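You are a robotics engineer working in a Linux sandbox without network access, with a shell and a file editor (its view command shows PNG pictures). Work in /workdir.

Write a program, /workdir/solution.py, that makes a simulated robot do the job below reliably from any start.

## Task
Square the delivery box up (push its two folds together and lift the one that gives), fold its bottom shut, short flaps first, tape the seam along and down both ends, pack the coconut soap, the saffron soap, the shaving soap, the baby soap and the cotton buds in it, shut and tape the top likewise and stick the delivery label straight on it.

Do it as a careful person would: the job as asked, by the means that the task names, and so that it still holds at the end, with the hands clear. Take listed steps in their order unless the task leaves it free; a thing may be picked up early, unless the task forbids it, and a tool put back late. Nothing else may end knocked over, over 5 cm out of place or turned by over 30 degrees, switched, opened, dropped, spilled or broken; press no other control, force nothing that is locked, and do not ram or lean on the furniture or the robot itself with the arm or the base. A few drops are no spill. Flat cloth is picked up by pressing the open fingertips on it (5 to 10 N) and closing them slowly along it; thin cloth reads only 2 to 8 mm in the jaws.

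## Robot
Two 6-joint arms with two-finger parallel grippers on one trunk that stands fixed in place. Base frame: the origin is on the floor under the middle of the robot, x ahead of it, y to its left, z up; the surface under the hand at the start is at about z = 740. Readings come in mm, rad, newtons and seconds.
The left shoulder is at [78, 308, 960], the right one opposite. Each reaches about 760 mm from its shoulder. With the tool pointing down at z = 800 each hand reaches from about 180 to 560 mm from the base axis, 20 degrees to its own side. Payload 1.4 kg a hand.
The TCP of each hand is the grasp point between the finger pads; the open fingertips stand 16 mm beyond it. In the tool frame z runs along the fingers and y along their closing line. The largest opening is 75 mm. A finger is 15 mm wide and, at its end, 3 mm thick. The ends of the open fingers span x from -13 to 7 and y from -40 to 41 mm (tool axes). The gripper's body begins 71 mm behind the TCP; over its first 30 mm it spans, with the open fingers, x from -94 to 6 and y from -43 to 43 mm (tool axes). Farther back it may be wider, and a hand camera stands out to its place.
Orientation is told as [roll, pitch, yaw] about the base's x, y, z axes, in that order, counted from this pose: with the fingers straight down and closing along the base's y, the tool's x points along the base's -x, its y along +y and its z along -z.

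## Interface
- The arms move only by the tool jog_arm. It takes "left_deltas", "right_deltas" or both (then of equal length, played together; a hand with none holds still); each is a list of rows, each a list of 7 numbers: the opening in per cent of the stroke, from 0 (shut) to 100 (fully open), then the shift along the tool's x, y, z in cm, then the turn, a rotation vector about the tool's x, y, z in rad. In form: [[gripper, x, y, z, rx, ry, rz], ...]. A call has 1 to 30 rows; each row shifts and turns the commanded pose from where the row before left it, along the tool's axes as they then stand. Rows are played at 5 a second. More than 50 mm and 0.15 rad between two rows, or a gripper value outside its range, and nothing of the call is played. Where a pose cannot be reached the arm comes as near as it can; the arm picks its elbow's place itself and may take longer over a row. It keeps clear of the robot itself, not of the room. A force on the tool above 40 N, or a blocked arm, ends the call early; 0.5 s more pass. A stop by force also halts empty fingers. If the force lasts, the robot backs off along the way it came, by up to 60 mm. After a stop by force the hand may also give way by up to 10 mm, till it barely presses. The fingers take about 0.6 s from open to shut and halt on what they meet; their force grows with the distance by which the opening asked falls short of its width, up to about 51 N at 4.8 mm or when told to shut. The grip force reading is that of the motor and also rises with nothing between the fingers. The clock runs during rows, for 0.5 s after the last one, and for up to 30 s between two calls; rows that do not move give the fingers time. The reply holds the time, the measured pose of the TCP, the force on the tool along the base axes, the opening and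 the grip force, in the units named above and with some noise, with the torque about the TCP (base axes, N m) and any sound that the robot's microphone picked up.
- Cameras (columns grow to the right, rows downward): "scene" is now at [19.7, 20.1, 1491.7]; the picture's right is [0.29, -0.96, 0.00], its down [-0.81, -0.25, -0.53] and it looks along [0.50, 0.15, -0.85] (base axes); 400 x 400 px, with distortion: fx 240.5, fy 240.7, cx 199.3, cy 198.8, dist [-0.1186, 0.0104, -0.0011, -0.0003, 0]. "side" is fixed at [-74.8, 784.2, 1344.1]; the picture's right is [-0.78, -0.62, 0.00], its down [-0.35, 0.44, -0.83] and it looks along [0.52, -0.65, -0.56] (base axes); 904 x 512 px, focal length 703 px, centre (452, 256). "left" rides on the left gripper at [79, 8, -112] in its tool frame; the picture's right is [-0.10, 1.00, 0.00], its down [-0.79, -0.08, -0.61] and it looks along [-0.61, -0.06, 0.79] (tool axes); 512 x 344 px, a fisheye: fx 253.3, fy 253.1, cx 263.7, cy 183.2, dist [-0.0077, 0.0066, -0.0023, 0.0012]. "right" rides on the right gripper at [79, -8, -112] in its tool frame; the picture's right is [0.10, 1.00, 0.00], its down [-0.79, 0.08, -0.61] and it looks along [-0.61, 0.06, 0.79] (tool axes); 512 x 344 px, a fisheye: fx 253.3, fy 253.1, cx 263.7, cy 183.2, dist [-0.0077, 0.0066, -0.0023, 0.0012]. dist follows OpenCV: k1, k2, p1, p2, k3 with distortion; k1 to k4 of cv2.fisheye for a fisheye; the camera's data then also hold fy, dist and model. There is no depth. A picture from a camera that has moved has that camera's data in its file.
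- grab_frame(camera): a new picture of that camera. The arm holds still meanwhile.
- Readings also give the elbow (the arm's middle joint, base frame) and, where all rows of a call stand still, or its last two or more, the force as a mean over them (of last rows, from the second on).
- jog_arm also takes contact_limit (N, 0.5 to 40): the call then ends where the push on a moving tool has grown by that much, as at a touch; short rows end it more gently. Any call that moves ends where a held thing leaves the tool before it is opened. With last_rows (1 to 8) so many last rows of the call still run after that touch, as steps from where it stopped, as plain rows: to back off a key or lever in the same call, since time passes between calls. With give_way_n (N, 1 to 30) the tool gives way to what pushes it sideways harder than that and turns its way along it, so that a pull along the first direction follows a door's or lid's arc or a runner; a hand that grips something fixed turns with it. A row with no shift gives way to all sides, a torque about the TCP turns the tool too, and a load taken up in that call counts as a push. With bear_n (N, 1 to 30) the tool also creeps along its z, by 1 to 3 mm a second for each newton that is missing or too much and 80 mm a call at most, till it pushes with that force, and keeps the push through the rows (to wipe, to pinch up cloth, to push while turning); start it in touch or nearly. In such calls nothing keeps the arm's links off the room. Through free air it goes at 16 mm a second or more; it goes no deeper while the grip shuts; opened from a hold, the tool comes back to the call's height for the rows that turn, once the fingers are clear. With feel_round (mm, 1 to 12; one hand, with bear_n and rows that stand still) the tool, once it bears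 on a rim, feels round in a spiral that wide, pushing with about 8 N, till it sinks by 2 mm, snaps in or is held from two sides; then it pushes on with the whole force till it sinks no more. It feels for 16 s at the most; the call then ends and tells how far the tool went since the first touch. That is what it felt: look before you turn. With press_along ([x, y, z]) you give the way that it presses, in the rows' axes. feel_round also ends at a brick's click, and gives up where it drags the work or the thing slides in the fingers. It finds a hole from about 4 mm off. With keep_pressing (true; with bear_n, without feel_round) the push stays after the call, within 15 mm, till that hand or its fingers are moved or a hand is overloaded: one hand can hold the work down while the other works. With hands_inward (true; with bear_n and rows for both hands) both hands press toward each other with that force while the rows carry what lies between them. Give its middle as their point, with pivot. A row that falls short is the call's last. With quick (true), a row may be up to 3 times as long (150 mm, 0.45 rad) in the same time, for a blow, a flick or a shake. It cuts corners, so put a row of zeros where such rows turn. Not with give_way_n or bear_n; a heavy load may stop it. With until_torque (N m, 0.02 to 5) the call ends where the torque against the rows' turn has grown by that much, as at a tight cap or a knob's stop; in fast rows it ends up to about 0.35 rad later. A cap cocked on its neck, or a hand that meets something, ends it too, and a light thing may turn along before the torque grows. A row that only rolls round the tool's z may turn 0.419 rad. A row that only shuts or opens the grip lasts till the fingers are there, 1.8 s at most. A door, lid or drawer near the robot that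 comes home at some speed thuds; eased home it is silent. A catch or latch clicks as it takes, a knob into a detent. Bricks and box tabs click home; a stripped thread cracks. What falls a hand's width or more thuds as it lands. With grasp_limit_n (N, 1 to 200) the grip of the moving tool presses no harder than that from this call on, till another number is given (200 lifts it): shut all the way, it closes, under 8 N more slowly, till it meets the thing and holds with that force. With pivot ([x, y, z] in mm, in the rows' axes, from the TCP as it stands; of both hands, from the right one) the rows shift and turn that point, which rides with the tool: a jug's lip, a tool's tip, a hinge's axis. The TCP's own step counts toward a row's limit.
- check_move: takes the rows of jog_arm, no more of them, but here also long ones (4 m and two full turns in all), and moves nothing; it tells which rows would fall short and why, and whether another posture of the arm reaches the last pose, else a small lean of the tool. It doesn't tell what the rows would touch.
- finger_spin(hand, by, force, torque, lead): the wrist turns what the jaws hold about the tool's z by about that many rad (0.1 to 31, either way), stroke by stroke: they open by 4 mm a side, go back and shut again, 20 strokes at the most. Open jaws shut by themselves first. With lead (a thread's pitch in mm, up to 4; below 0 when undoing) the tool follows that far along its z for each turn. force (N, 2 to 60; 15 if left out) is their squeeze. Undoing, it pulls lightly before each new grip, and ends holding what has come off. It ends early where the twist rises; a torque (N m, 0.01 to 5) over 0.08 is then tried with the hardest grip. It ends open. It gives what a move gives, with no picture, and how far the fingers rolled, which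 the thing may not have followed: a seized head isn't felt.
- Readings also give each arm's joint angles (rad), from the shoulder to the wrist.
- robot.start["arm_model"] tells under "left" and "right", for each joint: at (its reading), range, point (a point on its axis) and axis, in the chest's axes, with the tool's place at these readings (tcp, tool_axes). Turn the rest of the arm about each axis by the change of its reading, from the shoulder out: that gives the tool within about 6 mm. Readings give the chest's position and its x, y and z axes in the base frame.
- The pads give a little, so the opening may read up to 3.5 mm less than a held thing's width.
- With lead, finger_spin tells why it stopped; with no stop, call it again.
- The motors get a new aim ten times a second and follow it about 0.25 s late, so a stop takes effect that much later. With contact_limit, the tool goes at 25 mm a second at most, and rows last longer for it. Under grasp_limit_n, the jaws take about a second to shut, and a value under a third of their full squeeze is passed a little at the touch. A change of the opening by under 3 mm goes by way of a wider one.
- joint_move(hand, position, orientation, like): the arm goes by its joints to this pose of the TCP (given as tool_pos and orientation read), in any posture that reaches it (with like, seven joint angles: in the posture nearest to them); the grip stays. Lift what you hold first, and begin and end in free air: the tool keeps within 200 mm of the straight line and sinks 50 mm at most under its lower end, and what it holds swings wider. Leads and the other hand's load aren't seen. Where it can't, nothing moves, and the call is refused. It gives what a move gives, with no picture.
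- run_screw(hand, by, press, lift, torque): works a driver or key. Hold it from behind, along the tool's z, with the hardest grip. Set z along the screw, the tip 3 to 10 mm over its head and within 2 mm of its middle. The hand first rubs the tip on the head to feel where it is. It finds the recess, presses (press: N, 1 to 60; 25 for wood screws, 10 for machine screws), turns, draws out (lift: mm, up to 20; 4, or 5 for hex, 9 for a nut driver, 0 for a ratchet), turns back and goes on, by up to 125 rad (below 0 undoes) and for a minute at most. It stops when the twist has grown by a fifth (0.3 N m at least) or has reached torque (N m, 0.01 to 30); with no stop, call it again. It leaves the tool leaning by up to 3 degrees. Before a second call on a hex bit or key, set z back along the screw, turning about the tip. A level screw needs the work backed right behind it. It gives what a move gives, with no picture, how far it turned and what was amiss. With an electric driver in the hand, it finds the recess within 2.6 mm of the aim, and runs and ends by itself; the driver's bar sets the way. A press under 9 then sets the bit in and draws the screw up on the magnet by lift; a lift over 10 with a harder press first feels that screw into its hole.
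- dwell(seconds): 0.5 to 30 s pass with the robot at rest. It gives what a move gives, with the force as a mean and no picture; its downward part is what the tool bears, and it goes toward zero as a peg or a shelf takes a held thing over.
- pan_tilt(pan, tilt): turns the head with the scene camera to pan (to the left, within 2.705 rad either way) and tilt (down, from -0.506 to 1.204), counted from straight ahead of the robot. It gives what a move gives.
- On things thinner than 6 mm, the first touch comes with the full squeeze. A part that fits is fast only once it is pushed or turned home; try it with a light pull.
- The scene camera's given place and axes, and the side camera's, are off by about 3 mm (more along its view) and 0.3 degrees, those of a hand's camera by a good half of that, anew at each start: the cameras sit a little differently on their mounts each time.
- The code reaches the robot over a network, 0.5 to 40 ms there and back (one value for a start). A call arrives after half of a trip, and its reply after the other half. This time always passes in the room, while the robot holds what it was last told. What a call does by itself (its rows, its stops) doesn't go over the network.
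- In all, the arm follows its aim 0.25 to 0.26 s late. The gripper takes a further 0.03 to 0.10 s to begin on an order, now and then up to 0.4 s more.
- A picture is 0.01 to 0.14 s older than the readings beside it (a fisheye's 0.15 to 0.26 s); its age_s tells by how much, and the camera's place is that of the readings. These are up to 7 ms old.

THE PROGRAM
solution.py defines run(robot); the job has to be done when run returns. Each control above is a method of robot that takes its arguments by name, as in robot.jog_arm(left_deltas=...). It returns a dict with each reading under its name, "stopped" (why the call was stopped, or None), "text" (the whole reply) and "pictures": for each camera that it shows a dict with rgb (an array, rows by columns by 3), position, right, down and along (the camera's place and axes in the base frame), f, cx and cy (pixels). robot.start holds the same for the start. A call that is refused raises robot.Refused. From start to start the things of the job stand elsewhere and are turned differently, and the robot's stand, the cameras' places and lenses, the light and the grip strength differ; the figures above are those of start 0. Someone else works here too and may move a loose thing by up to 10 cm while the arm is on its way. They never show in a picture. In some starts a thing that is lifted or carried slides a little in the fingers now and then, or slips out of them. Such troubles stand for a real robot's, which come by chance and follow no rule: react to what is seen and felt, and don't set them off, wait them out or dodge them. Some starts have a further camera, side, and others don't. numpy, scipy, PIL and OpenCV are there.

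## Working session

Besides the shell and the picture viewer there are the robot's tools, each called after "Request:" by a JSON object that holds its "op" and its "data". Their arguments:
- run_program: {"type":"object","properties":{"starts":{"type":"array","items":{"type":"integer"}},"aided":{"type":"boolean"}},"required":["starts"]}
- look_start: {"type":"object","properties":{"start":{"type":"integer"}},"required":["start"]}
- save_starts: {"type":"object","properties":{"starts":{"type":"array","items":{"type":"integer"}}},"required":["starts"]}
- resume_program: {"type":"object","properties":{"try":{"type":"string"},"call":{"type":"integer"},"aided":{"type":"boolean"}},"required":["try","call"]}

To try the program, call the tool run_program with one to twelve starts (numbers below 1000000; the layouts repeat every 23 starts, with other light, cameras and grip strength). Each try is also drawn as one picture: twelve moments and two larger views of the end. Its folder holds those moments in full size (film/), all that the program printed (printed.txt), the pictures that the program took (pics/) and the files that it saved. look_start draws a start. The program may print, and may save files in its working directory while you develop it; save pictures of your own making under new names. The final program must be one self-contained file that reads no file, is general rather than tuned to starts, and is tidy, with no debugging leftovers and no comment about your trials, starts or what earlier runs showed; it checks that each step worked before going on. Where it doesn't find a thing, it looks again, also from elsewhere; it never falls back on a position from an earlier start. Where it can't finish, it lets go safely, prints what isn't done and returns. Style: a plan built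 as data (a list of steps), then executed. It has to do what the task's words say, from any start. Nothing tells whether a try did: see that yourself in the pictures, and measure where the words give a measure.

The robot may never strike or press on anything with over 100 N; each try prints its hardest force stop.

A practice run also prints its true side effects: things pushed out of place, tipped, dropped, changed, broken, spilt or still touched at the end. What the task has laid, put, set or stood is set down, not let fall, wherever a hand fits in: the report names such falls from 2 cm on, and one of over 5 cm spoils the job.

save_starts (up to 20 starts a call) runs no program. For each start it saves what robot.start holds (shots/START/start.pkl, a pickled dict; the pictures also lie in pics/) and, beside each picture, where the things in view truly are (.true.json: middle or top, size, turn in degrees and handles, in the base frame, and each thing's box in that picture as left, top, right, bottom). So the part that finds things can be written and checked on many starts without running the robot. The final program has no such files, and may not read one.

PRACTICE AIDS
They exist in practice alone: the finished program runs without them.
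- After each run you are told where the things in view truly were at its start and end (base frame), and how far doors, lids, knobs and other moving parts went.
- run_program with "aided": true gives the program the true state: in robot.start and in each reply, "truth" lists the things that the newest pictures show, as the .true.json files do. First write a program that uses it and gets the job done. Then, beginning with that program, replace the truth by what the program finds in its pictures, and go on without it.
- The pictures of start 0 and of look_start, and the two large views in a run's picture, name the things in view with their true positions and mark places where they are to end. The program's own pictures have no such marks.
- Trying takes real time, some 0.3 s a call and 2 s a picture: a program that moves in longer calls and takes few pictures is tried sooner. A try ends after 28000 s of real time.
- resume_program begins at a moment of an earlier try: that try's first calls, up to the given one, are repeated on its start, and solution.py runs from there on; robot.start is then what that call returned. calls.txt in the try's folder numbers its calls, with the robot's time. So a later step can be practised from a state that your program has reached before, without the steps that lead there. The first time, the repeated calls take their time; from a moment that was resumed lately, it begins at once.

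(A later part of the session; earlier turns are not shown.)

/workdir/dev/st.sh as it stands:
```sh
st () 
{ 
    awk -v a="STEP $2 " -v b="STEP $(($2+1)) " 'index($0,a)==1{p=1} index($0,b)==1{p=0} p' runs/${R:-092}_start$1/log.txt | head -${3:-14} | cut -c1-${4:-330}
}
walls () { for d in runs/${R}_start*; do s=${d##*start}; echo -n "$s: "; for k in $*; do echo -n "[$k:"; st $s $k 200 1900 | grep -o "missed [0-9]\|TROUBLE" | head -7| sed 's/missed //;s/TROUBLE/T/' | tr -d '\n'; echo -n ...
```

Request:
{"op": "run_program", "data": {"starts": [46,47,67,68,57,58,55,60,63,66,59,51], "aided": true}}

```text
start 46: the program ran to its end; ended at 1636 s after 936 calls; force stops 0; side effects: none; picture: runs/111_start46/film.png
truly, at the start (base frame, mm): delivery box middle [358.0, 175.0, 742.0], turned -89.0 degrees; coconut soap middle [277.0, 392.0, 766.0], turned -56.0 degrees; delivery box inside top [313.0, 174.0, 813.0], turned -89.0 degrees; saffron soap middle [357.0, 453.0, 766.0], turned -81.0 degrees; shaving soap middle [365.0, 362.0, 760.0], turned 25.0 degrees; baby soap middle [512.0, 462.0, 764.0], turned 101.0 degrees; cotton buds middle [598.0, 399.0, 762.0], turned 103.0 degrees; delivery label middle [360.0, -126.0, 815.0], turned -88.0 degrees; delivery box back bottom flap middle [273.0, 34.0, 751.0], turned to 0.0 degrees (shut 90.0, open 0.0); delivery box back wall middle [359.0, 35.0, 751.0], turned to 178.0 degrees (shut 90.0, open 0.0); label feeder middle [398.0, -125.0, 777.0], turned -88.0 degrees; delivery box front bottom flap middle [271.0, 174.0, 742.0], turned to 0.0 degrees (shut 90.0, open 0.0); delivery box left bottom flap middle [275.0, 204.0, 748.0], turned to 0.0 degrees (shut 90.0, open 0.0); delivery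 box back top flap middle [446.0, 36.0, 751.0], turned to 0.0 degrees (shut 90.0, open 0.0); delivery box left wall middle [357.0, 205.0, 748.0], turned to 2.0 degrees (shut 90.0, open 0.0); display hook middle [352.0, 542.0, 751.0], turned -87.0 degrees
truly, at the end (base frame, mm): delivery box middle [404.0, 55.0, 792.0], turned 180.0 degrees; coconut soap middle [351.0, 74.0, 773.0], turned 177.0 degrees; delivery box inside top [405.0, 127.0, 748.0], turned 180.0 degrees; saffron soap middle [354.0, 169.0, 773.0], turned 1.0 degrees; shaving soap middle [447.0, 154.0, 767.0], turned 179.0 degrees; baby soap middle [352.0, 125.0, 771.0], turned 179.0 degrees; cotton buds middle [452.0, 102.0, 769.0], turned -1.0 degrees; delivery label middle [404.0, 92.0, 845.0], turned -89.0 degrees; display hook middle [352.0, 542.0, 751.0], turned -87.0 degrees; pink face cloth middle [381.0, -421.0, 760.0], its own corners [[315.0, -353.0, 748.0], [307.0, -480.0, 744.0], [459.0, -497.0, 745.0], [459.0, -319.0, 743.0]], 33% lying open; display hook middle [352.0, 604.0, 751.0], turned -92.0 degrees; display hook middle [352.0, 659.0, 751.0], turned -88.0 degrees; red price ticket middle [465.0, 535.0, 755.0], turned -87.0 degrees; thumb nut middle [465.0, 605.0, 747.0], turned -90.0 degrees; purple bath sock middle [430.0, -674.0, 745.0], its own corners (two of the hem, then the upper outer ends) [[311.0, -576.0, 748.0], [400.0, -739.0, 746.0], [582.0, -737.0, 747.0], [579.0, -675.0, 750.0]], the middle of its top edge [415.0, -656.0, 745.0], 100% lying open; square upright middle [555.0, 575.0, 828.0], turned -90.0 degrees
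truly, parts that move: delivery box back bottom flap turns from 90 (shut) to 0 (open) degrees: 0 at the start, -1.5 to 90.3 on the way, 90 at the end; delivery box back wall turns from 90 (shut) to 0 (open) degrees: 178 at the start, 45 to 178 on the way, 90.8 at the end; delivery box front bottom flap turns from 90 (shut) to 0 (open) degrees: 0 at the start, 0 to 90.3 on the way, 90 at the end; delivery box left bottom flap turns from 90 (shut) to 0 (open) degrees: 0 at the start, 0 to 144.1 on the way, 89.7 at the end; delivery box back top flap turns from 90 (shut) to 0 (open) degrees: 0 at the start, -1.3 to 90.3 on the way, 89.9 at the end; delivery box left wall turns from 90 (shut) to 0 (open) degrees: 2 at the start, 2 to 135 on the way, 89.2 at the end; delivery box left top flap turns from 90 (shut) to 0 (open) degrees: 0 at the start, 0 to 124.7 on the way, 89.9 at the end; delivery box front top flap turns from 90 (shut) to 0 (open) degrees: 0 at the start, -1.6 to 90.3 on the way, 90.2 at the end
done 936 1636

start 47: the program ran to its end; ended at 1582 s after 890 calls; force stops 0; side effects: none; picture: runs/111_start47/film.png
truly, at the start (base frame, mm): delivery box middle [442.0, 148.0, 742.0], turned -103.0 degrees; coconut soap middle [384.0, 319.0, 766.0], turned 113.0 degrees; delivery box inside top [399.0, 158.0, 813.0], turned -103.0 degrees; saffron soap middle [418.0, 403.0, 766.0], turned -161.0 degrees; shaving soap middle [573.0, 329.0, 760.0], turned 111.0 degrees; baby soap middle [315.0, 277.0, 764.0], turned 85.0 degrees; cotton buds middle [610.0, 434.0, 762.0], turned -81.0 degrees; delivery label middle [422.0, -207.0, 815.0], turned -84.0 degrees; delivery box back bottom flap middle [327.0, 31.0, 751.0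], turned to 0.0 degrees (shut 90.0, open 0.0); delivery box right bottom flap middle [324.0, 1.0, 744.0], turned to -0.0 degrees (shut 90.0, open 0.0); delivery box back wall middle [411.0, 11.0, 751.0], turned to 178.0 degrees (shut 90.0, open 0.0); delivery box front bottom flap middle [358.0, 167.0, 742.0], turned to 0.0 degrees (shut 90.0, open 0.0); delivery box left bottom flap middle [369.0, 196.0, 748.0], turned to 0.0 degrees (shut 90.0, open 0.0); delivery box back top flap middle [495.0, -8.0, 751.0], turned to 0.0 degrees (shut 90.0, open 0.0); cross bar middle [340.0, 810.0, 752.0], turned -89.0 degrees; display hook middle [402.0, 609.0, 751.0], turned -88.0 degrees
truly, at the end (base frame, mm): delivery box middle [428.0, 58.0, 792.0], turned 179.0 degrees; coconut soap middle [375.0, 81.0, 773.0], turned 177.0 degrees; delivery box inside top [429.0, 130.0, 748.0], turned 179.0 degrees; saffron soap middle [377.0, 182.0, 773.0], turned -180.0 degrees; shaving soap middle [470.0, 155.0, 767.0], turned -180.0 degrees; baby soap middle [374.0, 128.0, 771.0], turned 179.0 degrees; cotton buds middle [472.0, 105.0, 769.0], turned 179.0 degrees; delivery label middle [430.0, 94.0, 845.0], turned -88.0 degrees; display hook middle [402.0, 492.0, 751.0], turned -87.0 degrees; display hook middle [402.0, 553.0, 751.0], turned -92.0 degrees; pink face cloth middle [431.0, -471.0, 760.0], its own corners [[365.0, -403.0, 748.0], [356.0, -530.0, 744.0], [508.0, -547.0, 745.0], [509.0, -369.0, 743.0]], 33% lying open; display hook middle [402.0, 609.0, 751.0], turned -88.0 degrees; red price ticket middle [515.0, 485.0, 755.0], turned -87.0 degrees; thumb nut middle [515.0, 555.0, 747.0], turned -90.0 degrees; thumb nut middle [515.0, 610.0, 747.0], turned -90.0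 degrees; cross bar middle [340.0, 810.0, 752.0], turned -89.0 degrees
truly, parts that move: delivery box back bottom flap turns from 90 (shut) to 0 (open) degrees: 0 at the start, 0 to 90.4 on the way, 90 at the end; delivery box right bottom flap turns from 90 (shut) to 0 (open) degrees: -0 at the start, -0 to 141.8 on the way, 89.7 at the end; delivery box back wall turns from 90 (shut) to 0 (open) degrees: 178 at the start, 45 to 178 on the way, 90.7 at the end; delivery box front bottom flap turns from 90 (shut) to 0 (open) degrees: 0 at the start, -1.7 to 90.3 on the way, 90 at the end; delivery box left bottom flap turns from 90 (shut) to 0 (open) degrees: 0 at the start, 0 to 144.4 on the way, 89.7 at the end; delivery box back top flap turns from 90 (shut) to 0 (open) degrees: 0 at the start, -0.5 to 90.3 on the way, 90 at the end; delivery box left wall turns from 90 (shut) to 0 (open) degrees: 2 at the start, 2 to 135 on the way, 89.3 at the end; delivery box left top flap turns from 90 (shut) to 0 (open) degrees: 0 at the start, 0 to 120.7 on the way, 89.9 at the end
done 890 1582

start 67: the program ran to its end; ended at 1085 s after 639 calls; force stops 0; side effects: none; picture: runs/111_start67/film.png
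truly, at the start (base frame, mm): delivery box middle [420.0, 161.0, 742.0], turned -112.0 degrees; coconut soap middle [290.0, 397.0, 766.0], turned -101.0 degrees; delivery box inside top [379.0, 177.0, 813.0], turned -112.0 degrees; saffron soap middle [409.0, 412.0, 766.0], turned -76.0 degrees; shaving soap middle [479.0, 397.0, 760.0], turned -64.0 degrees; baby soap middle [584.0, 90.0, 764.0], turned -70.0 degrees; cotton buds middle [571.0, 302.0, 762.0], turned -162.0 degrees; delivery label middle [335.0, -185.0, 815.0], turned -99.0 degrees; delivery box back bottom flap middle [287.0, 64.0, 751.0], turned to 0.0 degrees (shut 90.0, open 0.0); delivery box right bottom flap middle [280.0, 34.0, 744.0], turned to -0.0 degrees (shut 90.0, open 0.0); delivery box back wall middle [367.0, 31.0, 751.0], turned to 178.0 degrees (shut 90.0, open 0.0); delivery box back top flap middle [447.0, -1.0, 751.0], turned to 0.0 degrees (shut 90.0, open 0.0); display hook middle [352.0, 609.0, 751.0], turned -88.0 degrees; display hook middle [352.0, 553.0, 751.0], turned -92.0 degrees; delivery box front bottom flap middle [340.0, 193.0, 742.0], turned to 0.0 degrees (shut 90.0, open 0.0); cross bar middle [290.0, 810.0, 752.0], turned -89.0 degrees
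truly, at the end (base frame, mm): delivery box middle [326.0, 135.0, 792.0], turned 70.0 degrees; coconut soap middle [380.0, 172.0, 773.0], turned 67.0 degrees; delivery box inside top [394.0, 110.0, 748.0], turned 70.0 degrees; saffron soap middle [438.0, 149.0, 773.0], turned -110.0 degrees; shaving soap middle [404.0, 60.0, 767.0], turned 70.0 degrees; baby soap middle [353.0, 77.0, 771.0], turned 35.0 degrees; cotton buds middle [571.0, 302.0, 762.0], turned -162.0 degrees; delivery label middle [335.0, -185.0, 815.0], turned -99.0 degrees; delivery box right top flap middle [429.0, 206.0, 875.0], turned to 1.3 degrees (shut 90.0, open 0.0); delivery box back top flap middle [461.0, 87.0, 879.0], turned to 1.4 degrees (shut 90.0, open 0.0); delivery box front top flap middle [327.0, 135.0, 879.0], turned to 0.1 degrees (shut 90.0, open 0.0); delivery box right wall middle [430.0, 206.0, 792.0], turned to 89.4 degrees (shut 90.0, open 0.0); delivery box left top flap middle [359.0, 15.0, 875.0], turned to 0.3 degrees (shut 90.0, open 0.0); delivery box back wall middle [462.0, 86.0, 792.0], turned to 90.6 degrees (shut 90.0, open 0.0); delivery box right bottom flap middle [417.0, 173.0, 745.0], turned to 89.7 degrees (shut 90.0, open 0.0); delivery box back bottom flap middle [428.0, 99.0, 742.0], turned to 90.0 degrees (shut 90.0, open 0.0)
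truly, parts that move: delivery box back bottom flap turns from 90 (shut) to 0 (open) degrees: 0 at the start, 0 to 90.3 on the way, 90 at the end; delivery box right bottom flap turns from 90 (shut) to 0 (open) degrees: -0 at the start, -0 to 140.8 on the way, 89.7 at the end; delivery box back wall turns from 90 (shut) to 0 (open) degrees: 178 at the start, 45 to 178 on the way, 90.6 at the end; delivery box back top flap turns from 90 (shut) to 0 (open) degrees: 0 at the start, -1.8 to 2 on the way, 1.4 at the end; delivery box front bottom flap turns from 90 (shut) to 0 (open) degrees: 0 at the start, -1.9 to 90.3 on the way, 90.1 at the end; delivery box left wall turns from 90 (shut) to 0 (open) degrees: 2 at the start, 2 to 135 on the way, 89.4 at the end; delivery box front top flap turns from 90 (shut) to 0 (open) degrees: 0 at the start, -1.7 to 3.2 on the way, 0.1 at the end; delivery box right wall turns from 90 (shut) to 0 (open) degrees: 2 at the start, 2 to 92.2 on the way, 89.4 at the end
FAILED step 17 call 639:

start 68: the program ran to its end; ended at 1196 s after 680 calls; force stops 0; side effects: none; picture: runs/111_start68/film.png
truly, at the start (base frame, mm): coconut soap middle [384.0, 378.0, 766.0], turned 27.0 degrees; delivery box inside top [460.0, 97.0, 813.0], turned -90.0 degrees; saffron soap middle [499.0, 268.0, 766.0], turned 88.0 degrees; shaving soap middle [411.0, 297.0, 760.0], turned -120.0 degrees; baby soap middle [669.0, 244.0, 764.0], turned -116.0 degrees; cotton buds middle [674.0, 98.0, 762.0], turned 150.0 degrees; delivery label middle [383.0, -209.0, 815.0], turned -89.0 degrees; label feeder middle [421.0, -208.0, 777.0], turned -89.0 degrees; pink face cloth middle [481.0, -521.0, 760.0], its own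 corners [[415.0, -453.0, 748.0], [406.0, -580.0, 744.0], [558.0, -597.0, 745.0], [559.0, -419.0, 743.0]], 33% lying open; display hook middle [452.0, 442.0, 751.0], turned -87.0 degrees; delivery box left bottom flap middle [422.0, 127.0, 748.0], turned to 0.0 degrees (shut 90.0, open 0.0); delivery box front bottom flap middle [418.0, 97.0, 742.0], turned to 0.0 degrees (shut 90.0, open 0.0); display hook middle [452.0, 503.0, 751.0], turned -92.0 degrees; delivery box left wall middle [504.0, 127.0, 748.0], turned to 2.0 degrees (shut 90.0, open 0.0); red price ticket middle [565.0, 435.0, 755.0], turned -87.0 degrees; display hook middle [452.0, 559.0, 751.0], turned -88.0 degrees
truly, at the end (base frame, mm): delivery box middle [356.0, 124.0, 793.0], turned 69.0 degrees; coconut soap middle [406.0, 158.0, 773.0], turned -114.0 degrees; delivery box inside top [423.0, 98.0, 748.0], turned 69.0 degrees; saffron soap middle [492.0, 124.0, 773.0], turned 69.0 degrees; shaving soap middle [432.0, 46.0, 767.0], turned 68.0 degrees; baby soap middle [443.0, 146.0, 771.0], turned -113.0 degrees; cotton buds middle [674.0, 98.0, 762.0], turned 150.0 degrees; delivery label middle [383.0, -209.0, 815.0], turned -89.0 degrees; delivery box right top flap middle [460.0, 193.0, 875.0], turned to 0.0 degrees (shut 90.0, open 0.0); delivery box front top flap middle [356.0, 124.0, 879.0], turned to 0.1 degrees (shut 90.0, open 0.0); delivery box back top flap middle [489.0, 73.0, 879.0], turned to 1.3 degrees (shut 90.0, open 0.0); delivery box right wall middle [460.0, 193.0, 793.0], turned to 89.6 degrees (shut 90.0, open 0.0); delivery box left top flap middle [386.0, 4.0, 875.0], turned to 1.2 degrees (shut 90.0, open 0.0); delivery box back wall middle [490.0, 72.0, 792.0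], turned to 90.4 degrees (shut 90.0, open 0.0); delivery box right bottom flap middle [447.0, 160.0, 746.0], turned to 89.8 degrees (shut 90.0, open 0.0); delivery box front bottom flap middle [389.0, 111.0, 742.0], turned to 90.1 degrees (shut 90.0, open 0.0)
truly, parts that move: delivery box left bottom flap turns from 90 (shut) to 0 (open) degrees: 0 at the start, 0 to 141.7 on the way, 89.8 at the end; delivery box front bottom flap turns from 90 (shut) to 0 (open) degrees: 0 at the start, 0 to 90.3 on the way, 90.1 at the end; delivery box left wall turns from 90 (shut) to 0 (open) degrees: 2 at the start, 2 to 135 on the way, 89.6 at the end; delivery box back wall turns from 90 (shut) to 0 (open) degrees: 178 at the start, 45 to 178 on the way, 90.4 at the end; delivery box back bottom flap turns from 90 (shut) to 0 (open) degrees: 0 at the start, -1.3 to 90.3 on the way, 89.9 at the end; delivery box back top flap turns from 90 (shut) to 0 (open) degrees: 0 at the start, 0 to 2.4 on the way, 1.3 at the end; delivery box right top flap turns from 90 (shut) to 0 (open) degrees: -0 at the start, -0 to -0 on the way, 0 at the end; delivery box front top flap turns from 90 (shut) to 0 (open) degrees: 0 at the start, -1.5 to 1.6 on the way, 0.1 at the end
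FAILED step 17 call 680:

start 57: the program ran to its end; ended at 869 s after 487 calls; force stops 0; side effects: none; picture: runs/111_start57/film.png
truly, at the start (base frame, mm): delivery box middle [410.0, 50.0, 742.0], turned -90.0 degrees; coconut soap middle [311.0, 319.0, 766.0], turned -172.0 degrees; delivery box inside top [365.0, 50.0, 813.0], turned -90.0 degrees; saffron soap middle [409.0, 184.0, 766.0], turned 7.0 degrees; shaving soap middle [577.0, 275.0, 760.0], turned 127.0 degrees; baby soap middle [569.0, 87.0, 764.0], turned 66.0 degrees; cotton buds middle [303.0, 217.0, 762.0], turned -33.0 degrees; delivery label middle [313.0, -285.0, 815.0], turned -90.0 degrees; delivery box back bottom flap middle [324.0, -90.0, 751.0], turned to 0.0 degrees (shut 90.0, open 0.0); delivery box right bottom flap middle [328.0, -120.0, 744.0], turned to -0.0 degrees (shut 90.0, open 0.0); delivery box back wall middle [410.0, -90.0, 751.0], turned to 178.0 degrees (shut 90.0, open 0.0); delivery box left bottom flap middle [328.0, 80.0, 748.0], turned to 0.0 degrees (shut 90.0, open 0.0); delivery box front bottom flap middle [324.0, 50.0, 742.0], turned to 0.0 degrees (shut 90.0, open 0.0); label feeder middle [351.0, -285.0, 777.0], turned -90.0 degrees; delivery box left wall middle [410.0, 80.0, 748.0], turned to 2.0 degrees (shut 90.0, open 0.0); delivery box back top flap middle [496.0, -90.0, 751.0], turned to 0.0 degrees (shut 90.0, open 0.0)
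truly, at the end (base frame, mm): delivery box middle [393.0, 53.0, 861.0], turned 1.0 degrees; coconut soap middle [311.0, 319.0, 766.0], turned -172.0 degrees; delivery box inside top [392.0, 125.0, 906.0], turned 1.0 degrees; saffron soap middle [413.0, 333.0, 766.0], turned -22.0 degrees; shaving soap middle [577.0, 275.0, 760.0], turned 127.0 degrees; baby soap middle [521.0, 316.0, 764.0], turned 66.0 degrees; cotton buds middle [263.0, 393.0, 762.0], turned 92.0 degrees; delivery label middle [313.0, -285.0, 815.0], turned -90.0 degrees; delivery box back bottom flap middle [397.0, 161.0, 912.0], turned to 90.2 degrees (shut 90.0, open 0.0); delivery box left bottom flap middle [329.0, 122.0, 908.0], turned to 89.9 degrees (shut 90.0, open 0.0); delivery box back wall middle [396.0, 197.0, 861.0], turned to 92.7 degrees (shut 90.0, open 0.0); delivery box left wall middle [293.0, 123.0, 861.0], turned to 87.3 degrees (shut 90.0, open 0.0); delivery box front bottom flap middle [393.0, 89.0, 912.0], turned to 90.3 degrees (shut 90.0, open 0.0); delivery box right bottom flap middle [461.0, 128.0, 908.0], turned to 89.9 degrees (shut 90.0, open 0.0); delivery box back top flap middle [397.0, 196.0, 775.0], turned to 1.1 degrees (shut 90.0, open 0.0); delivery box left top flap middle [294.0, 123.0, 779.0], turned to 0.8 degrees (shut 90.0, open 0.0)
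truly, parts that move: delivery box back bottom flap turns from 90 (shut) to 0 (open) degrees: 0 at the start, -1.7 to 90.3 on the way, 90.2 at the end; delivery box right bottom flap turns from 90 (shut) to 0 (open) degrees: -0 at the start, -0 to 144.3 on the way, 89.9 at the end; delivery box back wall turns from 90 (shut) to 0 (open) degrees: 178 at the start, 45 to 178 on the way, 92.7 at the end; delivery box left bottom flap turns from 90 (shut) to 0 (open) degrees: 0 at the start, 0 to 144.3 on the way, 89.9 at the end; delivery box front bottom flap turns from 90 (shut) to 0 (open) degrees: 0 at the start, 0 to 90.3 on the way, 90.3 at the end; delivery box left wall turns from 90 (shut) to 0 (open) degrees: 2 at the start, 2 to 135 on the way, 87.3 at the end; delivery box back top flap turns from 90 (shut) to 0 (open) degrees: 0 at the start, -0.4 to 1.8 on the way, 1.1 at the end; delivery box front top flap turns from 90 (shut) to 0 (open) degrees: 0 at the start, -0.2 to 0.8 on the way, 0.3 at the end
FAILED step 12 call 487:

start 58: the program ran to its end; ended at 1732 s after 1007 calls; force stops 0; side effects: none; picture: runs/111_start58/film.png
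truly, at the start (base frame, mm): coconut soap middle [274.0, 317.0, 766.0], turned -174.0 degrees; delivery box inside top [365.0, 150.0, 813.0], turned -90.0 degrees; saffron soap middle [327.0, 389.0, 766.0], turned 160.0 degrees; shaving soap middle [458.0, 298.0, 760.0], turned 34.0 degrees; baby soap middle [546.0, 274.0, 764.0], turned -6.0 degrees; cotton buds middle [491.0, 387.0, 762.0], turned 168.0 degrees; delivery label middle [313.0, -185.0, 815.0], turned -90.0 degrees; pink face cloth middle [381.0, -471.0, 760.0], its own corners [[315.0, -403.0, 748.0], [306.0, -530.0, 744.0], [458.0, -547.0, 745.0], [459.0, -369.0, 743.0]], 33% lying open; label feeder middle [351.0, -185.0, 777.0], turned -90.0 degrees; delivery box left bottom flap middle [328.0, 180.0, 748.0], turned to 0.0 degrees (shut 90.0, open 0.0); delivery box front bottom flap middle [324.0, 150.0, 742.0], turned to 0.0 degrees (shut 90.0, open 0.0); display hook middle [352.0, 492.0, 751.0], turned -87.0 degrees; teal face cloth middle [575.0, -471.0, 759.0], its own corners [[505.0, -402.0, 747.0], [496.0, -530.0, 744.0], [659.0, -540.0, 743.0], [653.0, -370.0, 743.0]], 34% lying open; delivery box left wall middle [410.0, 180.0, 748.0], turned to 2.0 degrees (shut 90.0, open 0.0); display hook middle [352.0, 553.0, 751.0], turned -92.0 degrees; red price ticket middle [465.0, 485.0, 755.0], turned -87.0 degrees
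truly, at the end (base frame, mm): delivery box middle [433.0, 44.0, 792.0], turned 178.0 degrees; coconut soap middle [382.0, 66.0, 773.0], turned 176.0 degrees; delivery box inside top [436.0, 116.0, 748.0], turned 178.0 degrees; saffron soap middle [387.0, 167.0, 773.0], turned 179.0 degrees; shaving soap middle [480.0, 139.0, 767.0], turned 178.0 degrees; baby soap middle [383.0, 114.0, 771.0], turned 178.0 degrees; cotton buds middle [484.0, 84.0, 769.0], turned 178.0 degrees; delivery label middle [436.0, 81.0, 845.0], turned -90.0 degrees; display hook middle [352.0, 492.0, 751.0], turned -87.0 degrees; pink face cloth middle [381.0, -471.0, 760.0], its own corners [[315.0, -403.0, 748.0], [306.0, -530.0, 744.0], [458.0, -547.0, 745.0], [459.0, -369.0, 743.0]], 33% lying open; display hook middle [352.0, 553.0, 751.0], turned -92.0 degrees; display hook middle [352.0, 609.0, 751.0], turned -88.0 degrees; red price ticket middle [465.0, 485.0, 755.0], turned -87.0 degrees; thumb nut middle [465.0, 555.0, 747.0], turned -90.0 degrees; thumb nut middle [465.0, 610.0, 747.0], turned -90.0 degrees; square upright middle [555.0, 525.0, 828.0], turned -90.0 degrees
truly, parts that move: delivery box left bottom flap turns from 90 (shut) to 0 (open) degrees: 0 at the start, 0 to 141.8 on the way, 89.7 at the end; delivery box front bottom flap turns from 90 (shut) to 0 (open) degrees: 0 at the start, 0 to 90.3 on the way, 90 at the end; delivery box left wall turns from 90 (shut) to 0 (open) degrees: 2 at the start, 2 to 135 on the way, 89.1 at the end; delivery box back bottom flap turns from 90 (shut) to 0 (open) degrees: 0 at the start, -1.4 to 90.3 on the way, 90 at the end; delivery box back wall turns from 90 (shut) to 0 (open) degrees: 178 at the start, 45 to 178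 on the way, 90.9 at the end; delivery box right bottom flap turns from 90 (shut) to 0 (open) degrees: -0 at the start, -0 to 141.4 on the way, 89.7 at the end; delivery box left top flap turns from 90 (shut) to 0 (open) degrees: 0 at the start, 0 to 131.3 on the way, 89.9 at the end; delivery box front top flap turns from 90 (shut) to 0 (open) degrees: 0 at the start, -2.3 to 90.3 on the way, 90.2 at the end
done 1007 1732

start 55: the program ran to its end; ended at 1767 s after 1065 calls; force stops 0; side effects: none; picture: runs/111_start55/film.png
truly, at the start (base frame, mm): coconut soap middle [274.0, 240.0, 766.0], turned -108.0 degrees; delivery box inside top [268.0, 54.0, 813.0], turned -78.0 degrees; saffron soap middle [363.0, 229.0, 766.0], turned 80.0 degrees; shaving soap middle [527.0, 27.0, 760.0], turned 174.0 degrees; baby soap middle [465.0, 234.0, 764.0], turned 142.0 degrees; cotton buds middle [535.0, 114.0, 762.0], turned 97.0 degrees; delivery label middle [312.0, -307.0, 815.0], turned -114.0 degrees; delivery box back bottom flap middle [257.0, -91.0, 751.0], turned to 0.0 degrees (shut 90.0, open 0.0); delivery box back wall middle [342.0, -73.0, 751.0], turned to 178.0 degrees (shut 90.0, open 0.0); delivery box right bottom flap middle [267.0, -120.0, 744.0], turned to -0.0 degrees (shut 90.0, open 0.0); delivery box right wall middle [348.0, -103.0, 744.0], turned to 2.0 degrees (shut 90.0, open 0.0); delivery box front bottom flap middle [227.0, 45.0, 742.0], turned to 0.0 degrees (shut 90.0, open 0.0); delivery box left bottom flap middle [225.0, 75.0, 748.0], turned to 0.0 degrees (shut 90.0, open 0.0); delivery box back top flap middle [426.0, -55.0, 751.0], turned to 0.0 degrees (shut 90.0, open 0.0); delivery box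 left wall middle [305.0, 93.0, 748.0], turned to 2.0 degrees (shut 90.0, open 0.0); delivery box right top flap middle [429.0, -85.0, 744.0], turned to -0.0 degrees (shut 90.0, open 0.0)
truly, at the end (base frame, mm): delivery box middle [432.0, 127.0, 792.0], turned -11.0 degrees; coconut soap middle [358.0, 17.0, 773.0], turned -15.0 degrees; delivery box inside top [418.0, 57.0, 748.0], turned -11.0 degrees; saffron soap middle [379.0, 117.0, 773.0], turned 171.0 degrees; shaving soap middle [469.0, 75.0, 767.0], turned 168.0 degrees; baby soap middle [367.0, 67.0, 771.0], turned 167.0 degrees; cotton buds middle [465.0, 21.0, 769.0], turned 168.0 degrees; delivery label middle [427.0, 94.0, 845.0], turned -100.0 degrees; display hook middle [302.0, 459.0, 751.0], turned -88.0 degrees; header sign middle [298.0, 660.0, 778.0], turned -91.0 degrees; pink face cloth middle [331.0, -621.0, 760.0], its own corners [[266.0, -553.0, 748.0], [257.0, -680.0, 744.0], [409.0, -697.0, 745.0], [409.0, -519.0, 743.0]], 33% lying open; display hook middle [302.0, 404.0, 751.0], turned -92.0 degrees; cross bar middle [240.0, 660.0, 752.0], turned -89.0 degrees; display hook middle [302.0, 342.0, 751.0], turned -87.0 degrees; thumb nut middle [415.0, 460.0, 747.0], turned -90.0 degrees; label feeder middle [346.0, -322.0, 777.0], turned -114.0 degrees
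truly, parts that move: delivery box back bottom flap turns from 90 (shut) to 0 (open) degrees: 0 at the start, 0 to 90.4 on the way, 90 at the end; delivery box back wall turns from 90 (shut) to 0 (open) degrees: 178 at the start, 45 to 178 on the way, 90.6 at the end; delivery box right bottom flap turns from 90 (shut) to 0 (open) degrees: -0 at the start, -0 to 144.1 on the way, 89.7 at the end; delivery box right wall turns from 90 (shut) to 0 (open) degrees: 2 at the start, 2 to 135 on the way, 89.4 at the end; delivery box front bottom flap turns from 90 (shut) to 0 (open) degrees: 0 at the start, -1.6 to 90.3 on the way, 90 at the end; delivery box left bottom flap turns from 90 (shut) to 0 (open) degrees: 0 at the start, 0 to 142.4 on the way, 89.7 at the end; delivery box back top flap turns from 90 (shut) to 0 (open) degrees: 0 at the start, -2.1 to 90.3 on the way, 89.9 at the end; delivery box left wall turns from 90 (shut) to 0 (open) degrees: 2 at the start, 2 to 135 on the way, 89.4 at the end
done 1065 1767

start 60: the program ran to its end; ended at 1634 s after 942 calls; force stops 0; side effects: none; picture: runs/111_start60/film.png
truly, at the start (base frame, mm): delivery box middle [428.0, 110.0, 742.0], turned -92.0 degrees; coconut soap middle [414.0, 269.0, 766.0], turned 80.0 degrees; delivery box inside top [383.0, 111.0, 813.0], turned -92.0 degrees; saffron soap middle [472.0, 354.0, 766.0], turned 178.0 degrees; shaving soap middle [482.0, 278.0, 760.0], turned 126.0 degrees; baby soap middle [572.0, 323.0, 764.0], turned -74.0 degrees; cotton buds middle [629.0, 98.0, 762.0], turned 109.0 degrees; delivery label middle [380.0, -233.0, 815.0], turned -72.0 degrees; delivery box left bottom flap middle [346.0, 142.0, 748.0], turned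 to 0.0 degrees (shut 90.0, open 0.0); pink face cloth middle [431.0, -521.0, 760.0], its own corners [[366.0, -453.0, 748.0], [357.0, -580.0, 744.0], [509.0, -597.0, 745.0], [509.0, -419.0, 743.0]], 33% lying open; delivery box left wall middle [429.0, 140.0, 748.0], turned to 2.0 degrees (shut 90.0, open 0.0); display hook middle [402.0, 442.0, 751.0], turned -87.0 degrees; delivery box front bottom flap middle [342.0, 112.0, 742.0], turned to 0.0 degrees (shut 90.0, open 0.0); label feeder middle [416.0, -221.0, 777.0], turned -72.0 degrees; delivery box left top flap middle [511.0, 137.0, 748.0], turned to 0.0 degrees (shut 90.0, open 0.0); red price ticket middle [515.0, 435.0, 755.0], turned -87.0 degrees
truly, at the end (base frame, mm): delivery box middle [432.0, 33.0, 792.0], turned 177.0 degrees; coconut soap middle [381.0, 55.0, 773.0], turned 174.0 degrees; delivery box inside top [435.0, 105.0, 748.0], turned 177.0 degrees; saffron soap middle [387.0, 157.0, 773.0], turned 180.0 degrees; shaving soap middle [480.0, 128.0, 767.0], turned -3.0 degrees; baby soap middle [384.0, 104.0, 771.0], turned 177.0 degrees; cotton buds middle [482.0, 74.0, 769.0], turned -3.0 degrees; delivery label middle [436.0, 69.0, 845.0], turned -92.0 degrees; pink face cloth middle [431.0, -521.0, 760.0], its own corners [[366.0, -453.0, 748.0], [357.0, -580.0, 744.0], [509.0, -597.0, 745.0], [509.0, -419.0, 743.0]], 33% lying open; display hook middle [402.0, 504.0, 751.0], turned -92.0 degrees; display hook middle [402.0, 559.0, 751.0], turned -88.0 degrees; display hook middle [402.0, 442.0, 751.0], turned -87.0 degrees; cross bar middle [340.0, 760.0, 752.0], turned -89.0 degrees; header sign middle [398.0, 760.0, 778.0], turned -91.0 degrees; thumb nut middle [515.0, 505.0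, 747.0], turned -90.0 degrees; thumb nut middle [515.0, 560.0, 747.0], turned -90.0 degrees
truly, parts that move: delivery box left bottom flap turns from 90 (shut) to 0 (open) degrees: 0 at the start, 0 to 140.8 on the way, 89.7 at the end; delivery box left wall turns from 90 (shut) to 0 (open) degrees: 2 at the start, 2 to 135 on the way, 89.3 at the end; delivery box front bottom flap turns from 90 (shut) to 0 (open) degrees: 0 at the start, -1.5 to 90.3 on the way, 90 at the end; delivery box left top flap turns from 90 (shut) to 0 (open) degrees: 0 at the start, 0 to 122.6 on the way, 89.9 at the end; delivery box front top flap turns from 90 (shut) to 0 (open) degrees: 0 at the start, -1.7 to 90.3 on the way, 90.2 at the end; delivery box back wall turns from 90 (shut) to 0 (open) degrees: 178 at the start, 45 to 178 on the way, 90.7 at the end; delivery box back top flap turns from 90 (shut) to 0 (open) degrees: 0 at the start, 0 to 90.3 on the way, 89.9 at the end; delivery box back bottom flap turns from 90 (shut) to 0 (open) degrees: 0 at the start, 0 to 90.3 on the way, 90 at the end
done 942 1634

start 63: the program ran to its end; ended at 1712 s after 991 calls; force stops 0; side effects: none; picture: runs/111_start63/film.png
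truly, at the start (base frame, mm): coconut soap middle [256.0, 247.0, 766.0], turned -77.0 degrees; delivery box inside top [365.0, 150.0, 813.0], turned -90.0 degrees; saffron soap middle [413.0, 339.0, 766.0], turned -84.0 degrees; shaving soap middle [573.0, 131.0, 760.0], turned -145.0 degrees; baby soap middle [557.0, 419.0, 764.0], turned 158.0 degrees; cotton buds middle [565.0, 296.0, 762.0], turned 86.0 degrees; delivery label middle [313.0, -185.0, 815.0], turned -90.0 degrees; delivery box back bottom flap middle [324.0, 10.0, 751.0], turned to 0.0 degrees (shut 90.0, open 0.0); delivery box left bottom flap middle [328.0, 180.0, 748.0], turned to 0.0 degrees (shut 90.0, open 0.0); delivery box back wall middle [410.0, 10.0, 751.0], turned to 178.0 degrees (shut 90.0, open 0.0); delivery box front bottom flap middle [324.0, 150.0, 742.0], turned to 0.0 degrees (shut 90.0, open 0.0); delivery box right wall middle [410.0, -20.0, 744.0], turned to 2.0 degrees (shut 90.0, open 0.0); delivery box left wall middle [410.0, 180.0, 748.0], turned to 2.0 degrees (shut 90.0, open 0.0); label feeder middle [351.0, -185.0, 777.0], turned -90.0 degrees; delivery box back top flap middle [496.0, 10.0, 751.0], turned to 0.0 degrees (shut 90.0, open 0.0); delivery box right top flap middle [492.0, -20.0, 744.0], turned to -0.0 degrees (shut 90.0, open 0.0)
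truly, at the end (base frame, mm): delivery box middle [433.0, 50.0, 792.0], turned 178.0 degrees; coconut soap middle [488.0, 171.0, 773.0], turned 175.0 degrees; delivery box inside top [435.0, 122.0, 748.0], turned 178.0 degrees; saffron soap middle [482.0, 70.0, 773.0], turned 178.0 degrees; shaving soap middle [388.0, 96.0, 767.0], turned 176.0 degrees; baby soap middle [485.0, 122.0, 771.0], turned -3.0 degrees; cotton buds middle [386.0, 148.0, 769.0], turned 177.0 degrees; delivery label middle [436.0, 88.0, 845.0], turned -89.0 degrees; display hook middle [352.0, 492.0, 751.0], turned -87.0 degrees; display hook middle [352.0, 553.0, 751.0], turned -92.0 degrees; pink face cloth middle [381.0, -471.0, 760.0], its own corners [[315.0, -403.0, 748.0], [306.0, -530.0, 744.0], [458.0, -547.0, 745.0], [459.0, -369.0, 743.0]], 33% lying open; display hook middle [352.0, 609.0, 751.0], turned -88.0 degrees; red price ticket middle [465.0, 485.0, 755.0], turned -87.0 degrees; thumb nut middle [465.0, 555.0, 747.0], turned -90.0 degrees; thumb nut middle [465.0, 610.0, 747.0], turned -90.0 degrees; square upright middle [555.0, 525.0, 828.0], turned -90.0 degrees
truly, parts that move: delivery box back bottom flap turns from 90 (shut) to 0 (open) degrees: 0 at the start, -1.6 to 90.3 on the way, 90 at the end; delivery box left bottom flap turns from 90 (shut) to 0 (open) degrees: 0 at the start, 0 to 143.4 on the way, 89.7 at the end; delivery box back wall turns from 90 (shut) to 0 (open) degrees: 178 at the start, 45 to 178 on the way, 90.7 at the end; delivery box front bottom flap turns from 90 (shut) to 0 (open) degrees: 0 at the start, 0 to 90.3 on the way, 90 at the end; delivery box right wall turns from 90 (shut) to 0 (open) degrees: 2 at the start, 2 to 135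 on the way, 89.3 at the end; delivery box left wall turns from 90 (shut) to 0 (open) degrees: 2 at the start, 2 to 135 on the way, 89.3 at the end; delivery box back top flap turns from 90 (shut) to 0 (open) degrees: 0 at the start, -1 to 90.3 on the way, 89.8 at the end; delivery box right top flap turns from 90 (shut) to 0 (open) degrees: -0 at the start, -0 to 123.7 on the way, 89.9 at the end
done 991 1712

start 66: the program ran to its end; ended at 1711 s after 994 calls; force stops 0; side effects: none; picture: runs/111_start66/film.png
truly, at the start (base frame, mm): delivery box middle [438.0, 61.0, 742.0], turned -90.0 degrees; coconut soap middle [514.0, 236.0, 766.0], turned -64.0 degrees; delivery box inside top [393.0, 61.0, 813.0], turned -90.0 degrees; saffron soap middle [394.0, 216.0, 766.0], turned -34.0 degrees; shaving soap middle [698.0, 341.0, 760.0], turned 79.0 degrees; baby soap middle [621.0, 70.0, 764.0], turned 67.0 degrees; cotton buds middle [652.0, 242.0, 762.0], turned -93.0 degrees; delivery label middle [456.0, -300.0, 815.0], turned -77.0 degrees; cross bar middle [390.0, 710.0, 752.0], turned -89.0 degrees; delivery box back bottom flap middle [352.0, -79.0, 751.0], turned to 0.0 degrees (shut 90.0, open 0.0); header sign middle [448.0, 710.0, 778.0], turned -91.0 degrees; display hook middle [452.0, 509.0, 751.0], turned -88.0 degrees; delivery box front bottom flap middle [351.0, 61.0, 742.0], turned to 0.0 degrees (shut 90.0, open 0.0); display hook middle [452.0, 454.0, 751.0], turned -92.0 degrees; delivery box back wall middle [438.0, -79.0, 751.0], turned to 178.0 degrees (shut 90.0, open 0.0); delivery box left bottom flap middle [355.0, 91.0, 748.0], turned to 0.0 degrees (shut 90.0, open 0.0)
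truly, at the end (base frame, mm): delivery box middle [415.0, 0.0, 792.0], turned 171.0 degrees; coconut soap middle [367.0, 28.0, 773.0], turned -12.0 degrees; delivery box inside top [426.0, 71.0, 748.0], turned 171.0 degrees; saffron soap middle [384.0, 129.0, 773.0], turned -7.0 degrees; shaving soap middle [474.0, 89.0, 767.0], turned 173.0 degrees; baby soap middle [372.0, 79.0, 771.0], turned -9.0 degrees; cotton buds middle [467.0, 39.0, 769.0], turned 170.0 degrees; delivery label middle [416.0, 27.0, 845.0], turned -102.0 degrees; pink face cloth middle [481.0, -571.0, 760.0], its own corners [[416.0, -503.0, 748.0], [407.0, -630.0, 744.0], [559.0, -647.0, 745.0], [559.0, -469.0, 743.0]], 33% lying open; display hook middle [452.0, 509.0, 751.0], turned -88.0 degrees; display hook middle [452.0, 454.0, 751.0], turned -92.0 degrees; cross bar middle [390.0, 710.0, 752.0], turned -89.0 degrees; display hook middle [452.0, 392.0, 751.0], turned -87.0 degrees; header sign middle [448.0, 710.0, 778.0], turned -91.0 degrees; label feeder middle [493.0, -292.0, 777.0], turned -77.0 degrees; thumb nut middle [565.0, 510.0, 747.0], turned -90.0 degrees
truly, parts that move: delivery box back bottom flap turns from 90 (shut) to 0 (open) degrees: 0 at the start, -1.5 to 90.3 on the way, 90 at the end; delivery box front bottom flap turns from 90 (shut) to 0 (open) degrees: 0 at the start, 0 to 90.3 on the way, 90 at the end; delivery box back wall turns from 90 (shut) to 0 (open) degrees: 178 at the start, 45 to 178 on the way, 90.8 at the end; delivery box left bottom flap turns from 90 (shut) to 0 (open) degrees: 0 at the start, 0 to 144.6 on the way, 89.7 at the end; delivery box left wall turns from 90 (shut) to 0 (open) degrees: 2 at the start, 2 to 135 on the way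, 89.2 at the end; delivery box left top flap turns from 90 (shut) to 0 (open) degrees: 0 at the start, 0 to 123.7 on the way, 89.9 at the end; delivery box front top flap turns from 90 (shut) to 0 (open) degrees: 0 at the start, -1.4 to 90.3 on the way, 90.2 at the end; delivery box back top flap turns from 90 (shut) to 0 (open) degrees: 0 at the start, -1.4 to 90.3 on the way, 90 at the end
done 994 1711

start 59: the program ran to its end; ended at 415 s after 253 calls; force stops 0; side effects: order carton back is still touched; order carton left is still touched; picture: runs/111_start59/film.png
truly, at the start (base frame, mm): coconut soap middle [473.0, 356.0, 766.0], turned 163.0 degrees; delivery box inside top [424.0, 124.0, 813.0], turned -84.0 degrees; saffron soap middle [639.0, 263.0, 766.0], turned -99.0 degrees; shaving soap middle [709.0, 292.0, 760.0], turned -136.0 degrees; baby soap middle [624.0, 160.0, 764.0], turned 101.0 degrees; cotton buds middle [710.0, 372.0, 762.0], turned 177.0 degrees; delivery label middle [503.0, -238.0, 815.0], turned -115.0 degrees; delivery box back bottom flap middle [396.0, -19.0, 751.0], turned to 0.0 degrees (shut 90.0, open 0.0); delivery box right bottom flap middle [403.0, -49.0, 744.0], turned to -0.0 degrees (shut 90.0, open 0.0); delivery box left bottom flap middle [383.0, 151.0, 748.0], turned to 0.0 degrees (shut 90.0, open 0.0); delivery box front bottom flap middle [382.0, 120.0, 742.0], turned to 0.0 degrees (shut 90.0, open 0.0); delivery box left wall middle [465.0, 159.0, 748.0], turned to 2.0 degrees (shut 90.0, open 0.0); delivery box back wall middle [482.0, -10.0, 751.0], turned to 178.0 degrees (shut 90.0, open 0.0); delivery box right wall middle [485.0, -41.0, 744.0], turned to 2.0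 degrees (shut 90.0, open 0.0); delivery box left top flap middle [547.0, 167.0, 748.0], turned to 0.0 degrees (shut 90.0, open 0.0); delivery box front top flap middle [554.0, 137.0, 742.0], turned to 0.0 degrees (shut 90.0, open 0.0)
truly, at the end (base frame, mm): coconut soap middle [427.0, 311.0, 766.0], turned -177.0 degrees; delivery box inside top [411.0, 193.0, 813.0], turned -89.0 degrees; saffron soap middle [639.0, 263.0, 766.0], turned -99.0 degrees; shaving soap middle [709.0, 292.0, 760.0], turned -136.0 degrees; baby soap middle [522.0, 384.0, 764.0], turned -76.0 degrees; cotton buds middle [710.0, 372.0, 762.0], turned 177.0 degrees; delivery label middle [503.0, -239.0, 815.0], turned -114.0 degrees; delivery box left wall middle [455.0, 223.0, 748.0], turned to 2.0 degrees (shut 90.0, open 0.0); delivery box left top flap middle [538.0, 225.0, 748.0], turned to 0.0 degrees (shut 90.0, open 0.0); delivery box right wall middle [459.0, 23.0, 744.0], turned to 2.0 degrees (shut 90.0, open 0.0); delivery box left bottom flap middle [373.0, 222.0, 748.0], turned to 0.0 degrees (shut 90.0, open 0.0); delivery box front top flap middle [542.0, 195.0, 742.0], turned to 0.1 degrees (shut 90.0, open 0.0); delivery box front bottom flap middle [370.0, 192.0, 742.0], turned to 0.1 degrees (shut 90.0, open 0.0); delivery box back wall middle [459.0, 53.0, 751.0], turned to 178.0 degrees (shut 90.0, open 0.0); delivery box right top flap middle [542.0, 25.0, 744.0], turned to 0.0 degrees (shut 90.0, open 0.0); delivery box right bottom flap middle [377.0, 22.0, 744.0], turned to 0.0 degrees (shut 90.0, open 0.0)
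truly, parts that move: delivery box back bottom flap turns from 90 (shut) to 0 (open) degrees: 0 at the start, 0 to 0 on the way, 0 at the end; delivery box right bottom flap turns from 90 (shut) to 0 (open) degrees: -0 at the start, -0 to -0 on the way, 0 at the end; delivery box left bottom flap turns from 90 (shut) to 0 (open) degrees: 0 at the start, 0 to 0 on the way, 0 at the end; delivery box front bottom flap turns from 90 (shut) to 0 (open) degrees: 0 at the start, 0 to 0.1 on the way, 0.1 at the end; delivery box left wall turns from 90 (shut) to 0 (open) degrees: 2 at the start, 2 to 2 on the way, 2 at the end; delivery box back wall turns from 90 (shut) to 0 (open) degrees: 178 at the start, 178 to 178 on the way, 178 at the end; delivery box right wall turns from 90 (shut) to 0 (open) degrees: 2 at the start, 2 to 2 on the way, 2 at the end; delivery box left top flap turns from 90 (shut) to 0 (open) degrees: 0 at the start, 0 to 0 on the way, 0 at the end
FAILED step 3 call 253:

start 51: the program ran to its end; ended at 1682 s after 943 calls; force stops 0; side effects: none; picture: runs/111_start51/film.png
truly, at the start (base frame, mm): delivery box middle [307.0, 164.0, 742.0], turned -93.0 degrees; coconut soap middle [260.0, 342.0, 766.0], turned 88.0 degrees; delivery box inside top [262.0, 166.0, 813.0], turned -93.0 degrees; saffron soap middle [519.0, 413.0, 766.0], turned -18.0 degrees; shaving soap middle [389.0, 353.0, 760.0], turned 97.0 degrees; baby soap middle [497.0, 189.0, 764.0], turned 84.0 degrees; cotton buds middle [505.0, 324.0, 762.0], turned 47.0 degrees; delivery label middle [219.0, -145.0, 815.0], turned -89.0 degrees; delivery box back wall middle [300.0, 24.0, 751.0], turned to 178.0 degrees (shut 90.0, open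 0.0); delivery box back bottom flap middle [214.0, 28.0, 751.0], turned to 0.0 degrees (shut 90.0, open 0.0); delivery box back top flap middle [387.0, 20.0, 751.0], turned to 0.0 degrees (shut 90.0, open 0.0); delivery box front bottom flap middle [220.0, 168.0, 742.0], turned to 0.0 degrees (shut 90.0, open 0.0); delivery box left wall middle [308.0, 194.0, 748.0], turned to 2.0 degrees (shut 90.0, open 0.0); delivery box left bottom flap middle [226.0, 198.0, 748.0], turned to 0.0 degrees (shut 90.0, open 0.0); label feeder middle [257.0, -144.0, 777.0], turned -89.0 degrees; delivery box front top flap middle [393.0, 160.0, 742.0], turned to 0.0 degrees (shut 90.0, open 0.0)
truly, at the end (base frame, mm): delivery box middle [410.0, 204.0, 792.0], turned 1.0 degrees; coconut soap middle [465.0, 182.0, 773.0], turned -2.0 degrees; delivery box inside top [411.0, 133.0, 748.0], turned 1.0 degrees; saffron soap middle [464.0, 91.0, 773.0], turned -178.0 degrees; shaving soap middle [368.0, 108.0, 767.0], turned -179.0 degrees; baby soap middle [464.0, 134.0, 771.0], turned 0.0 degrees; cotton buds middle [363.0, 158.0, 769.0], turned 0.0 degrees; delivery label middle [412.0, 170.0, 845.0], turned -90.0 degrees; pink face cloth middle [331.0, -471.0, 760.0], its own corners [[265.0, -403.0, 748.0], [256.0, -530.0, 744.0], [408.0, -547.0, 745.0], [409.0, -369.0, 743.0]], 33% lying open; display hook middle [302.0, 492.0, 751.0], turned -87.0 degrees; display hook middle [302.0, 553.0, 751.0], turned -92.0 degrees; display hook middle [302.0, 609.0, 751.0], turned -88.0 degrees; red price ticket middle [415.0, 485.0, 755.0], turned -87.0 degrees; thumb nut middle [415.0, 555.0, 747.0], turned -90.0 degrees; square upright middle [505.0, 525.0, 828.0], turned -90.0 degrees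; thumb nut middle [415.0, 610.0, 747.0], turned -90.0 degrees
truly, parts that move: delivery box back wall turns from 90 (shut) to 0 (open) degrees: 178 at the start, 45 to 178 on the way, 90.8 at the end; delivery box back bottom flap turns from 90 (shut) to 0 (open) degrees: 0 at the start, -1.1 to 90.3 on the way, 90 at the end; delivery box back top flap turns from 90 (shut) to 0 (open) degrees: 0 at the start, -2 to 90.3 on the way, 89.9 at the end; delivery box front bottom flap turns from 90 (shut) to 0 (open) degrees: 0 at the start, 0 to 90.3 on the way, 90 at the end; delivery box left wall turns from 90 (shut) to 0 (open) degrees: 2 at the start, 2 to 135 on the way, 89.2 at the end; delivery box left bottom flap turns from 90 (shut) to 0 (open) degrees: 0 at the start, 0 to 141 on the way, 89.7 at the end; delivery box front top flap turns from 90 (shut) to 0 (open) degrees: 0 at the start, -1.6 to 90.3 on the way, 90.2 at the end; delivery box left top flap turns from 90 (shut) to 0 (open) degrees: 0 at the start, 0 to 125.9 on the way, 89.9 at the end
done 943 1682
```

```bash
cd /workdir; . dev/st.sh; R=111; walls 7 10 21 24
```

```text
46: [7:0] [10:0] [21:0] [24:111]  troubles: 0
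47: [7:0] [10:10] [21:0] [24:10]  troubles: 0
51: [7:0] [10:10] [21:0] [24:112]  troubles: 0
55: [7:0] [10:T10] [21:0] [24:111]  troubles: 1
57: [7:10] [10:111] [21:] [24:]  troubles: 4
58: [7:0] [10:0] [21:0] [24:111]  troubles: 0
59: [7:] [10:] [21:] [24:]  troubles: 4
60: [7:0] [10:0] [21:0] [24:110]  troubles: 0
63: [7:0] [10:110] [21:0] [24:121]  troubles: 0
66: [7:0] [10:112] [21:0] [24:111]  troubles: 1
67: [7:0] [10:0] [21:] [24:]  troubles: 4
68: [7:0] [10:111] [21:] [24:]  troubles: 4
55  ! 402 jog_arm stopped in row 12 (right hand): the arm was blocked 
55   404 TROUBLE stopped in row 12 (right hand): the arm was blocked; the commanded pose is now the measured one tape_end:306 down_the_near_end:364 arrive:254 follow:242 play:201 | S 
57   469 TROUBLE the hands have no room to turn the box turn_up:142 tip_forward:159 
57   475 TROUBLE the hands have no room to turn the box turn_up:142 tip_forward:159 
57   481 TROUBLE the hands have no room to turn the box turn_up:142 tip_forward:159 
57   487 TROUBLE the hands have no room to turn the box turn_up:142 tip_forward:159 
59   166 TROUBLE a fingertip slid over its fold square_box:135 square_up:98 
59   195 TROUBLE a fingertip slid over its fold square_box:135 square_up:98 
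59   224 TROUBLE a fingertip slid over its fold square_box:135 square_up:98 
59   253 TROUBLE a fingertip slid over its fold square_box:135 square_up:98 
63  ! 962 jog_arm stopped in row 4 (right hand): the held thing left the tool 
66   654 TROUBLE the left hand cannot reach [656. 242. 786.] pack:324 reach_for:78 arrive:254 follow:235 order:122 
67   601 TROUBLE the box has no room for the cotton buds pack:324 reach_for:69 choose:308 
67   613 TROUBLE the box has no room for the cotton buds pack:324 reach_for:69 choose:308 
67   626 TROUBLE the box has no room for the cotton buds pack:324 reach_for:69 choose:308 
67   639 TROUBLE the box has no room for the cotton buds pack:324 reach_for:69 choose:308 
68   641 TROUBLE the cotton buds cannot be moved to a free place pack:324 reach_for:69 choose:311 move_packet:175 reach_for:69 choose:172 
68   654 TROUBLE the cotton buds cannot be moved to a free place pack:324 reach_for:69 choose:311 move_packet:175 reach_for:69 choose:172 
68   667 TROUBLE the cotton buds cannot be moved to a free place pack:324 reach_for:69 choose:311 move_packet:175 reach_for:69 choose:172 
68   680 TROUBLE the cotton buds cannot be moved to a free place pack:324 reach_for:69 choose:311 move_packet:175 reach_for:69 choose:172 
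```

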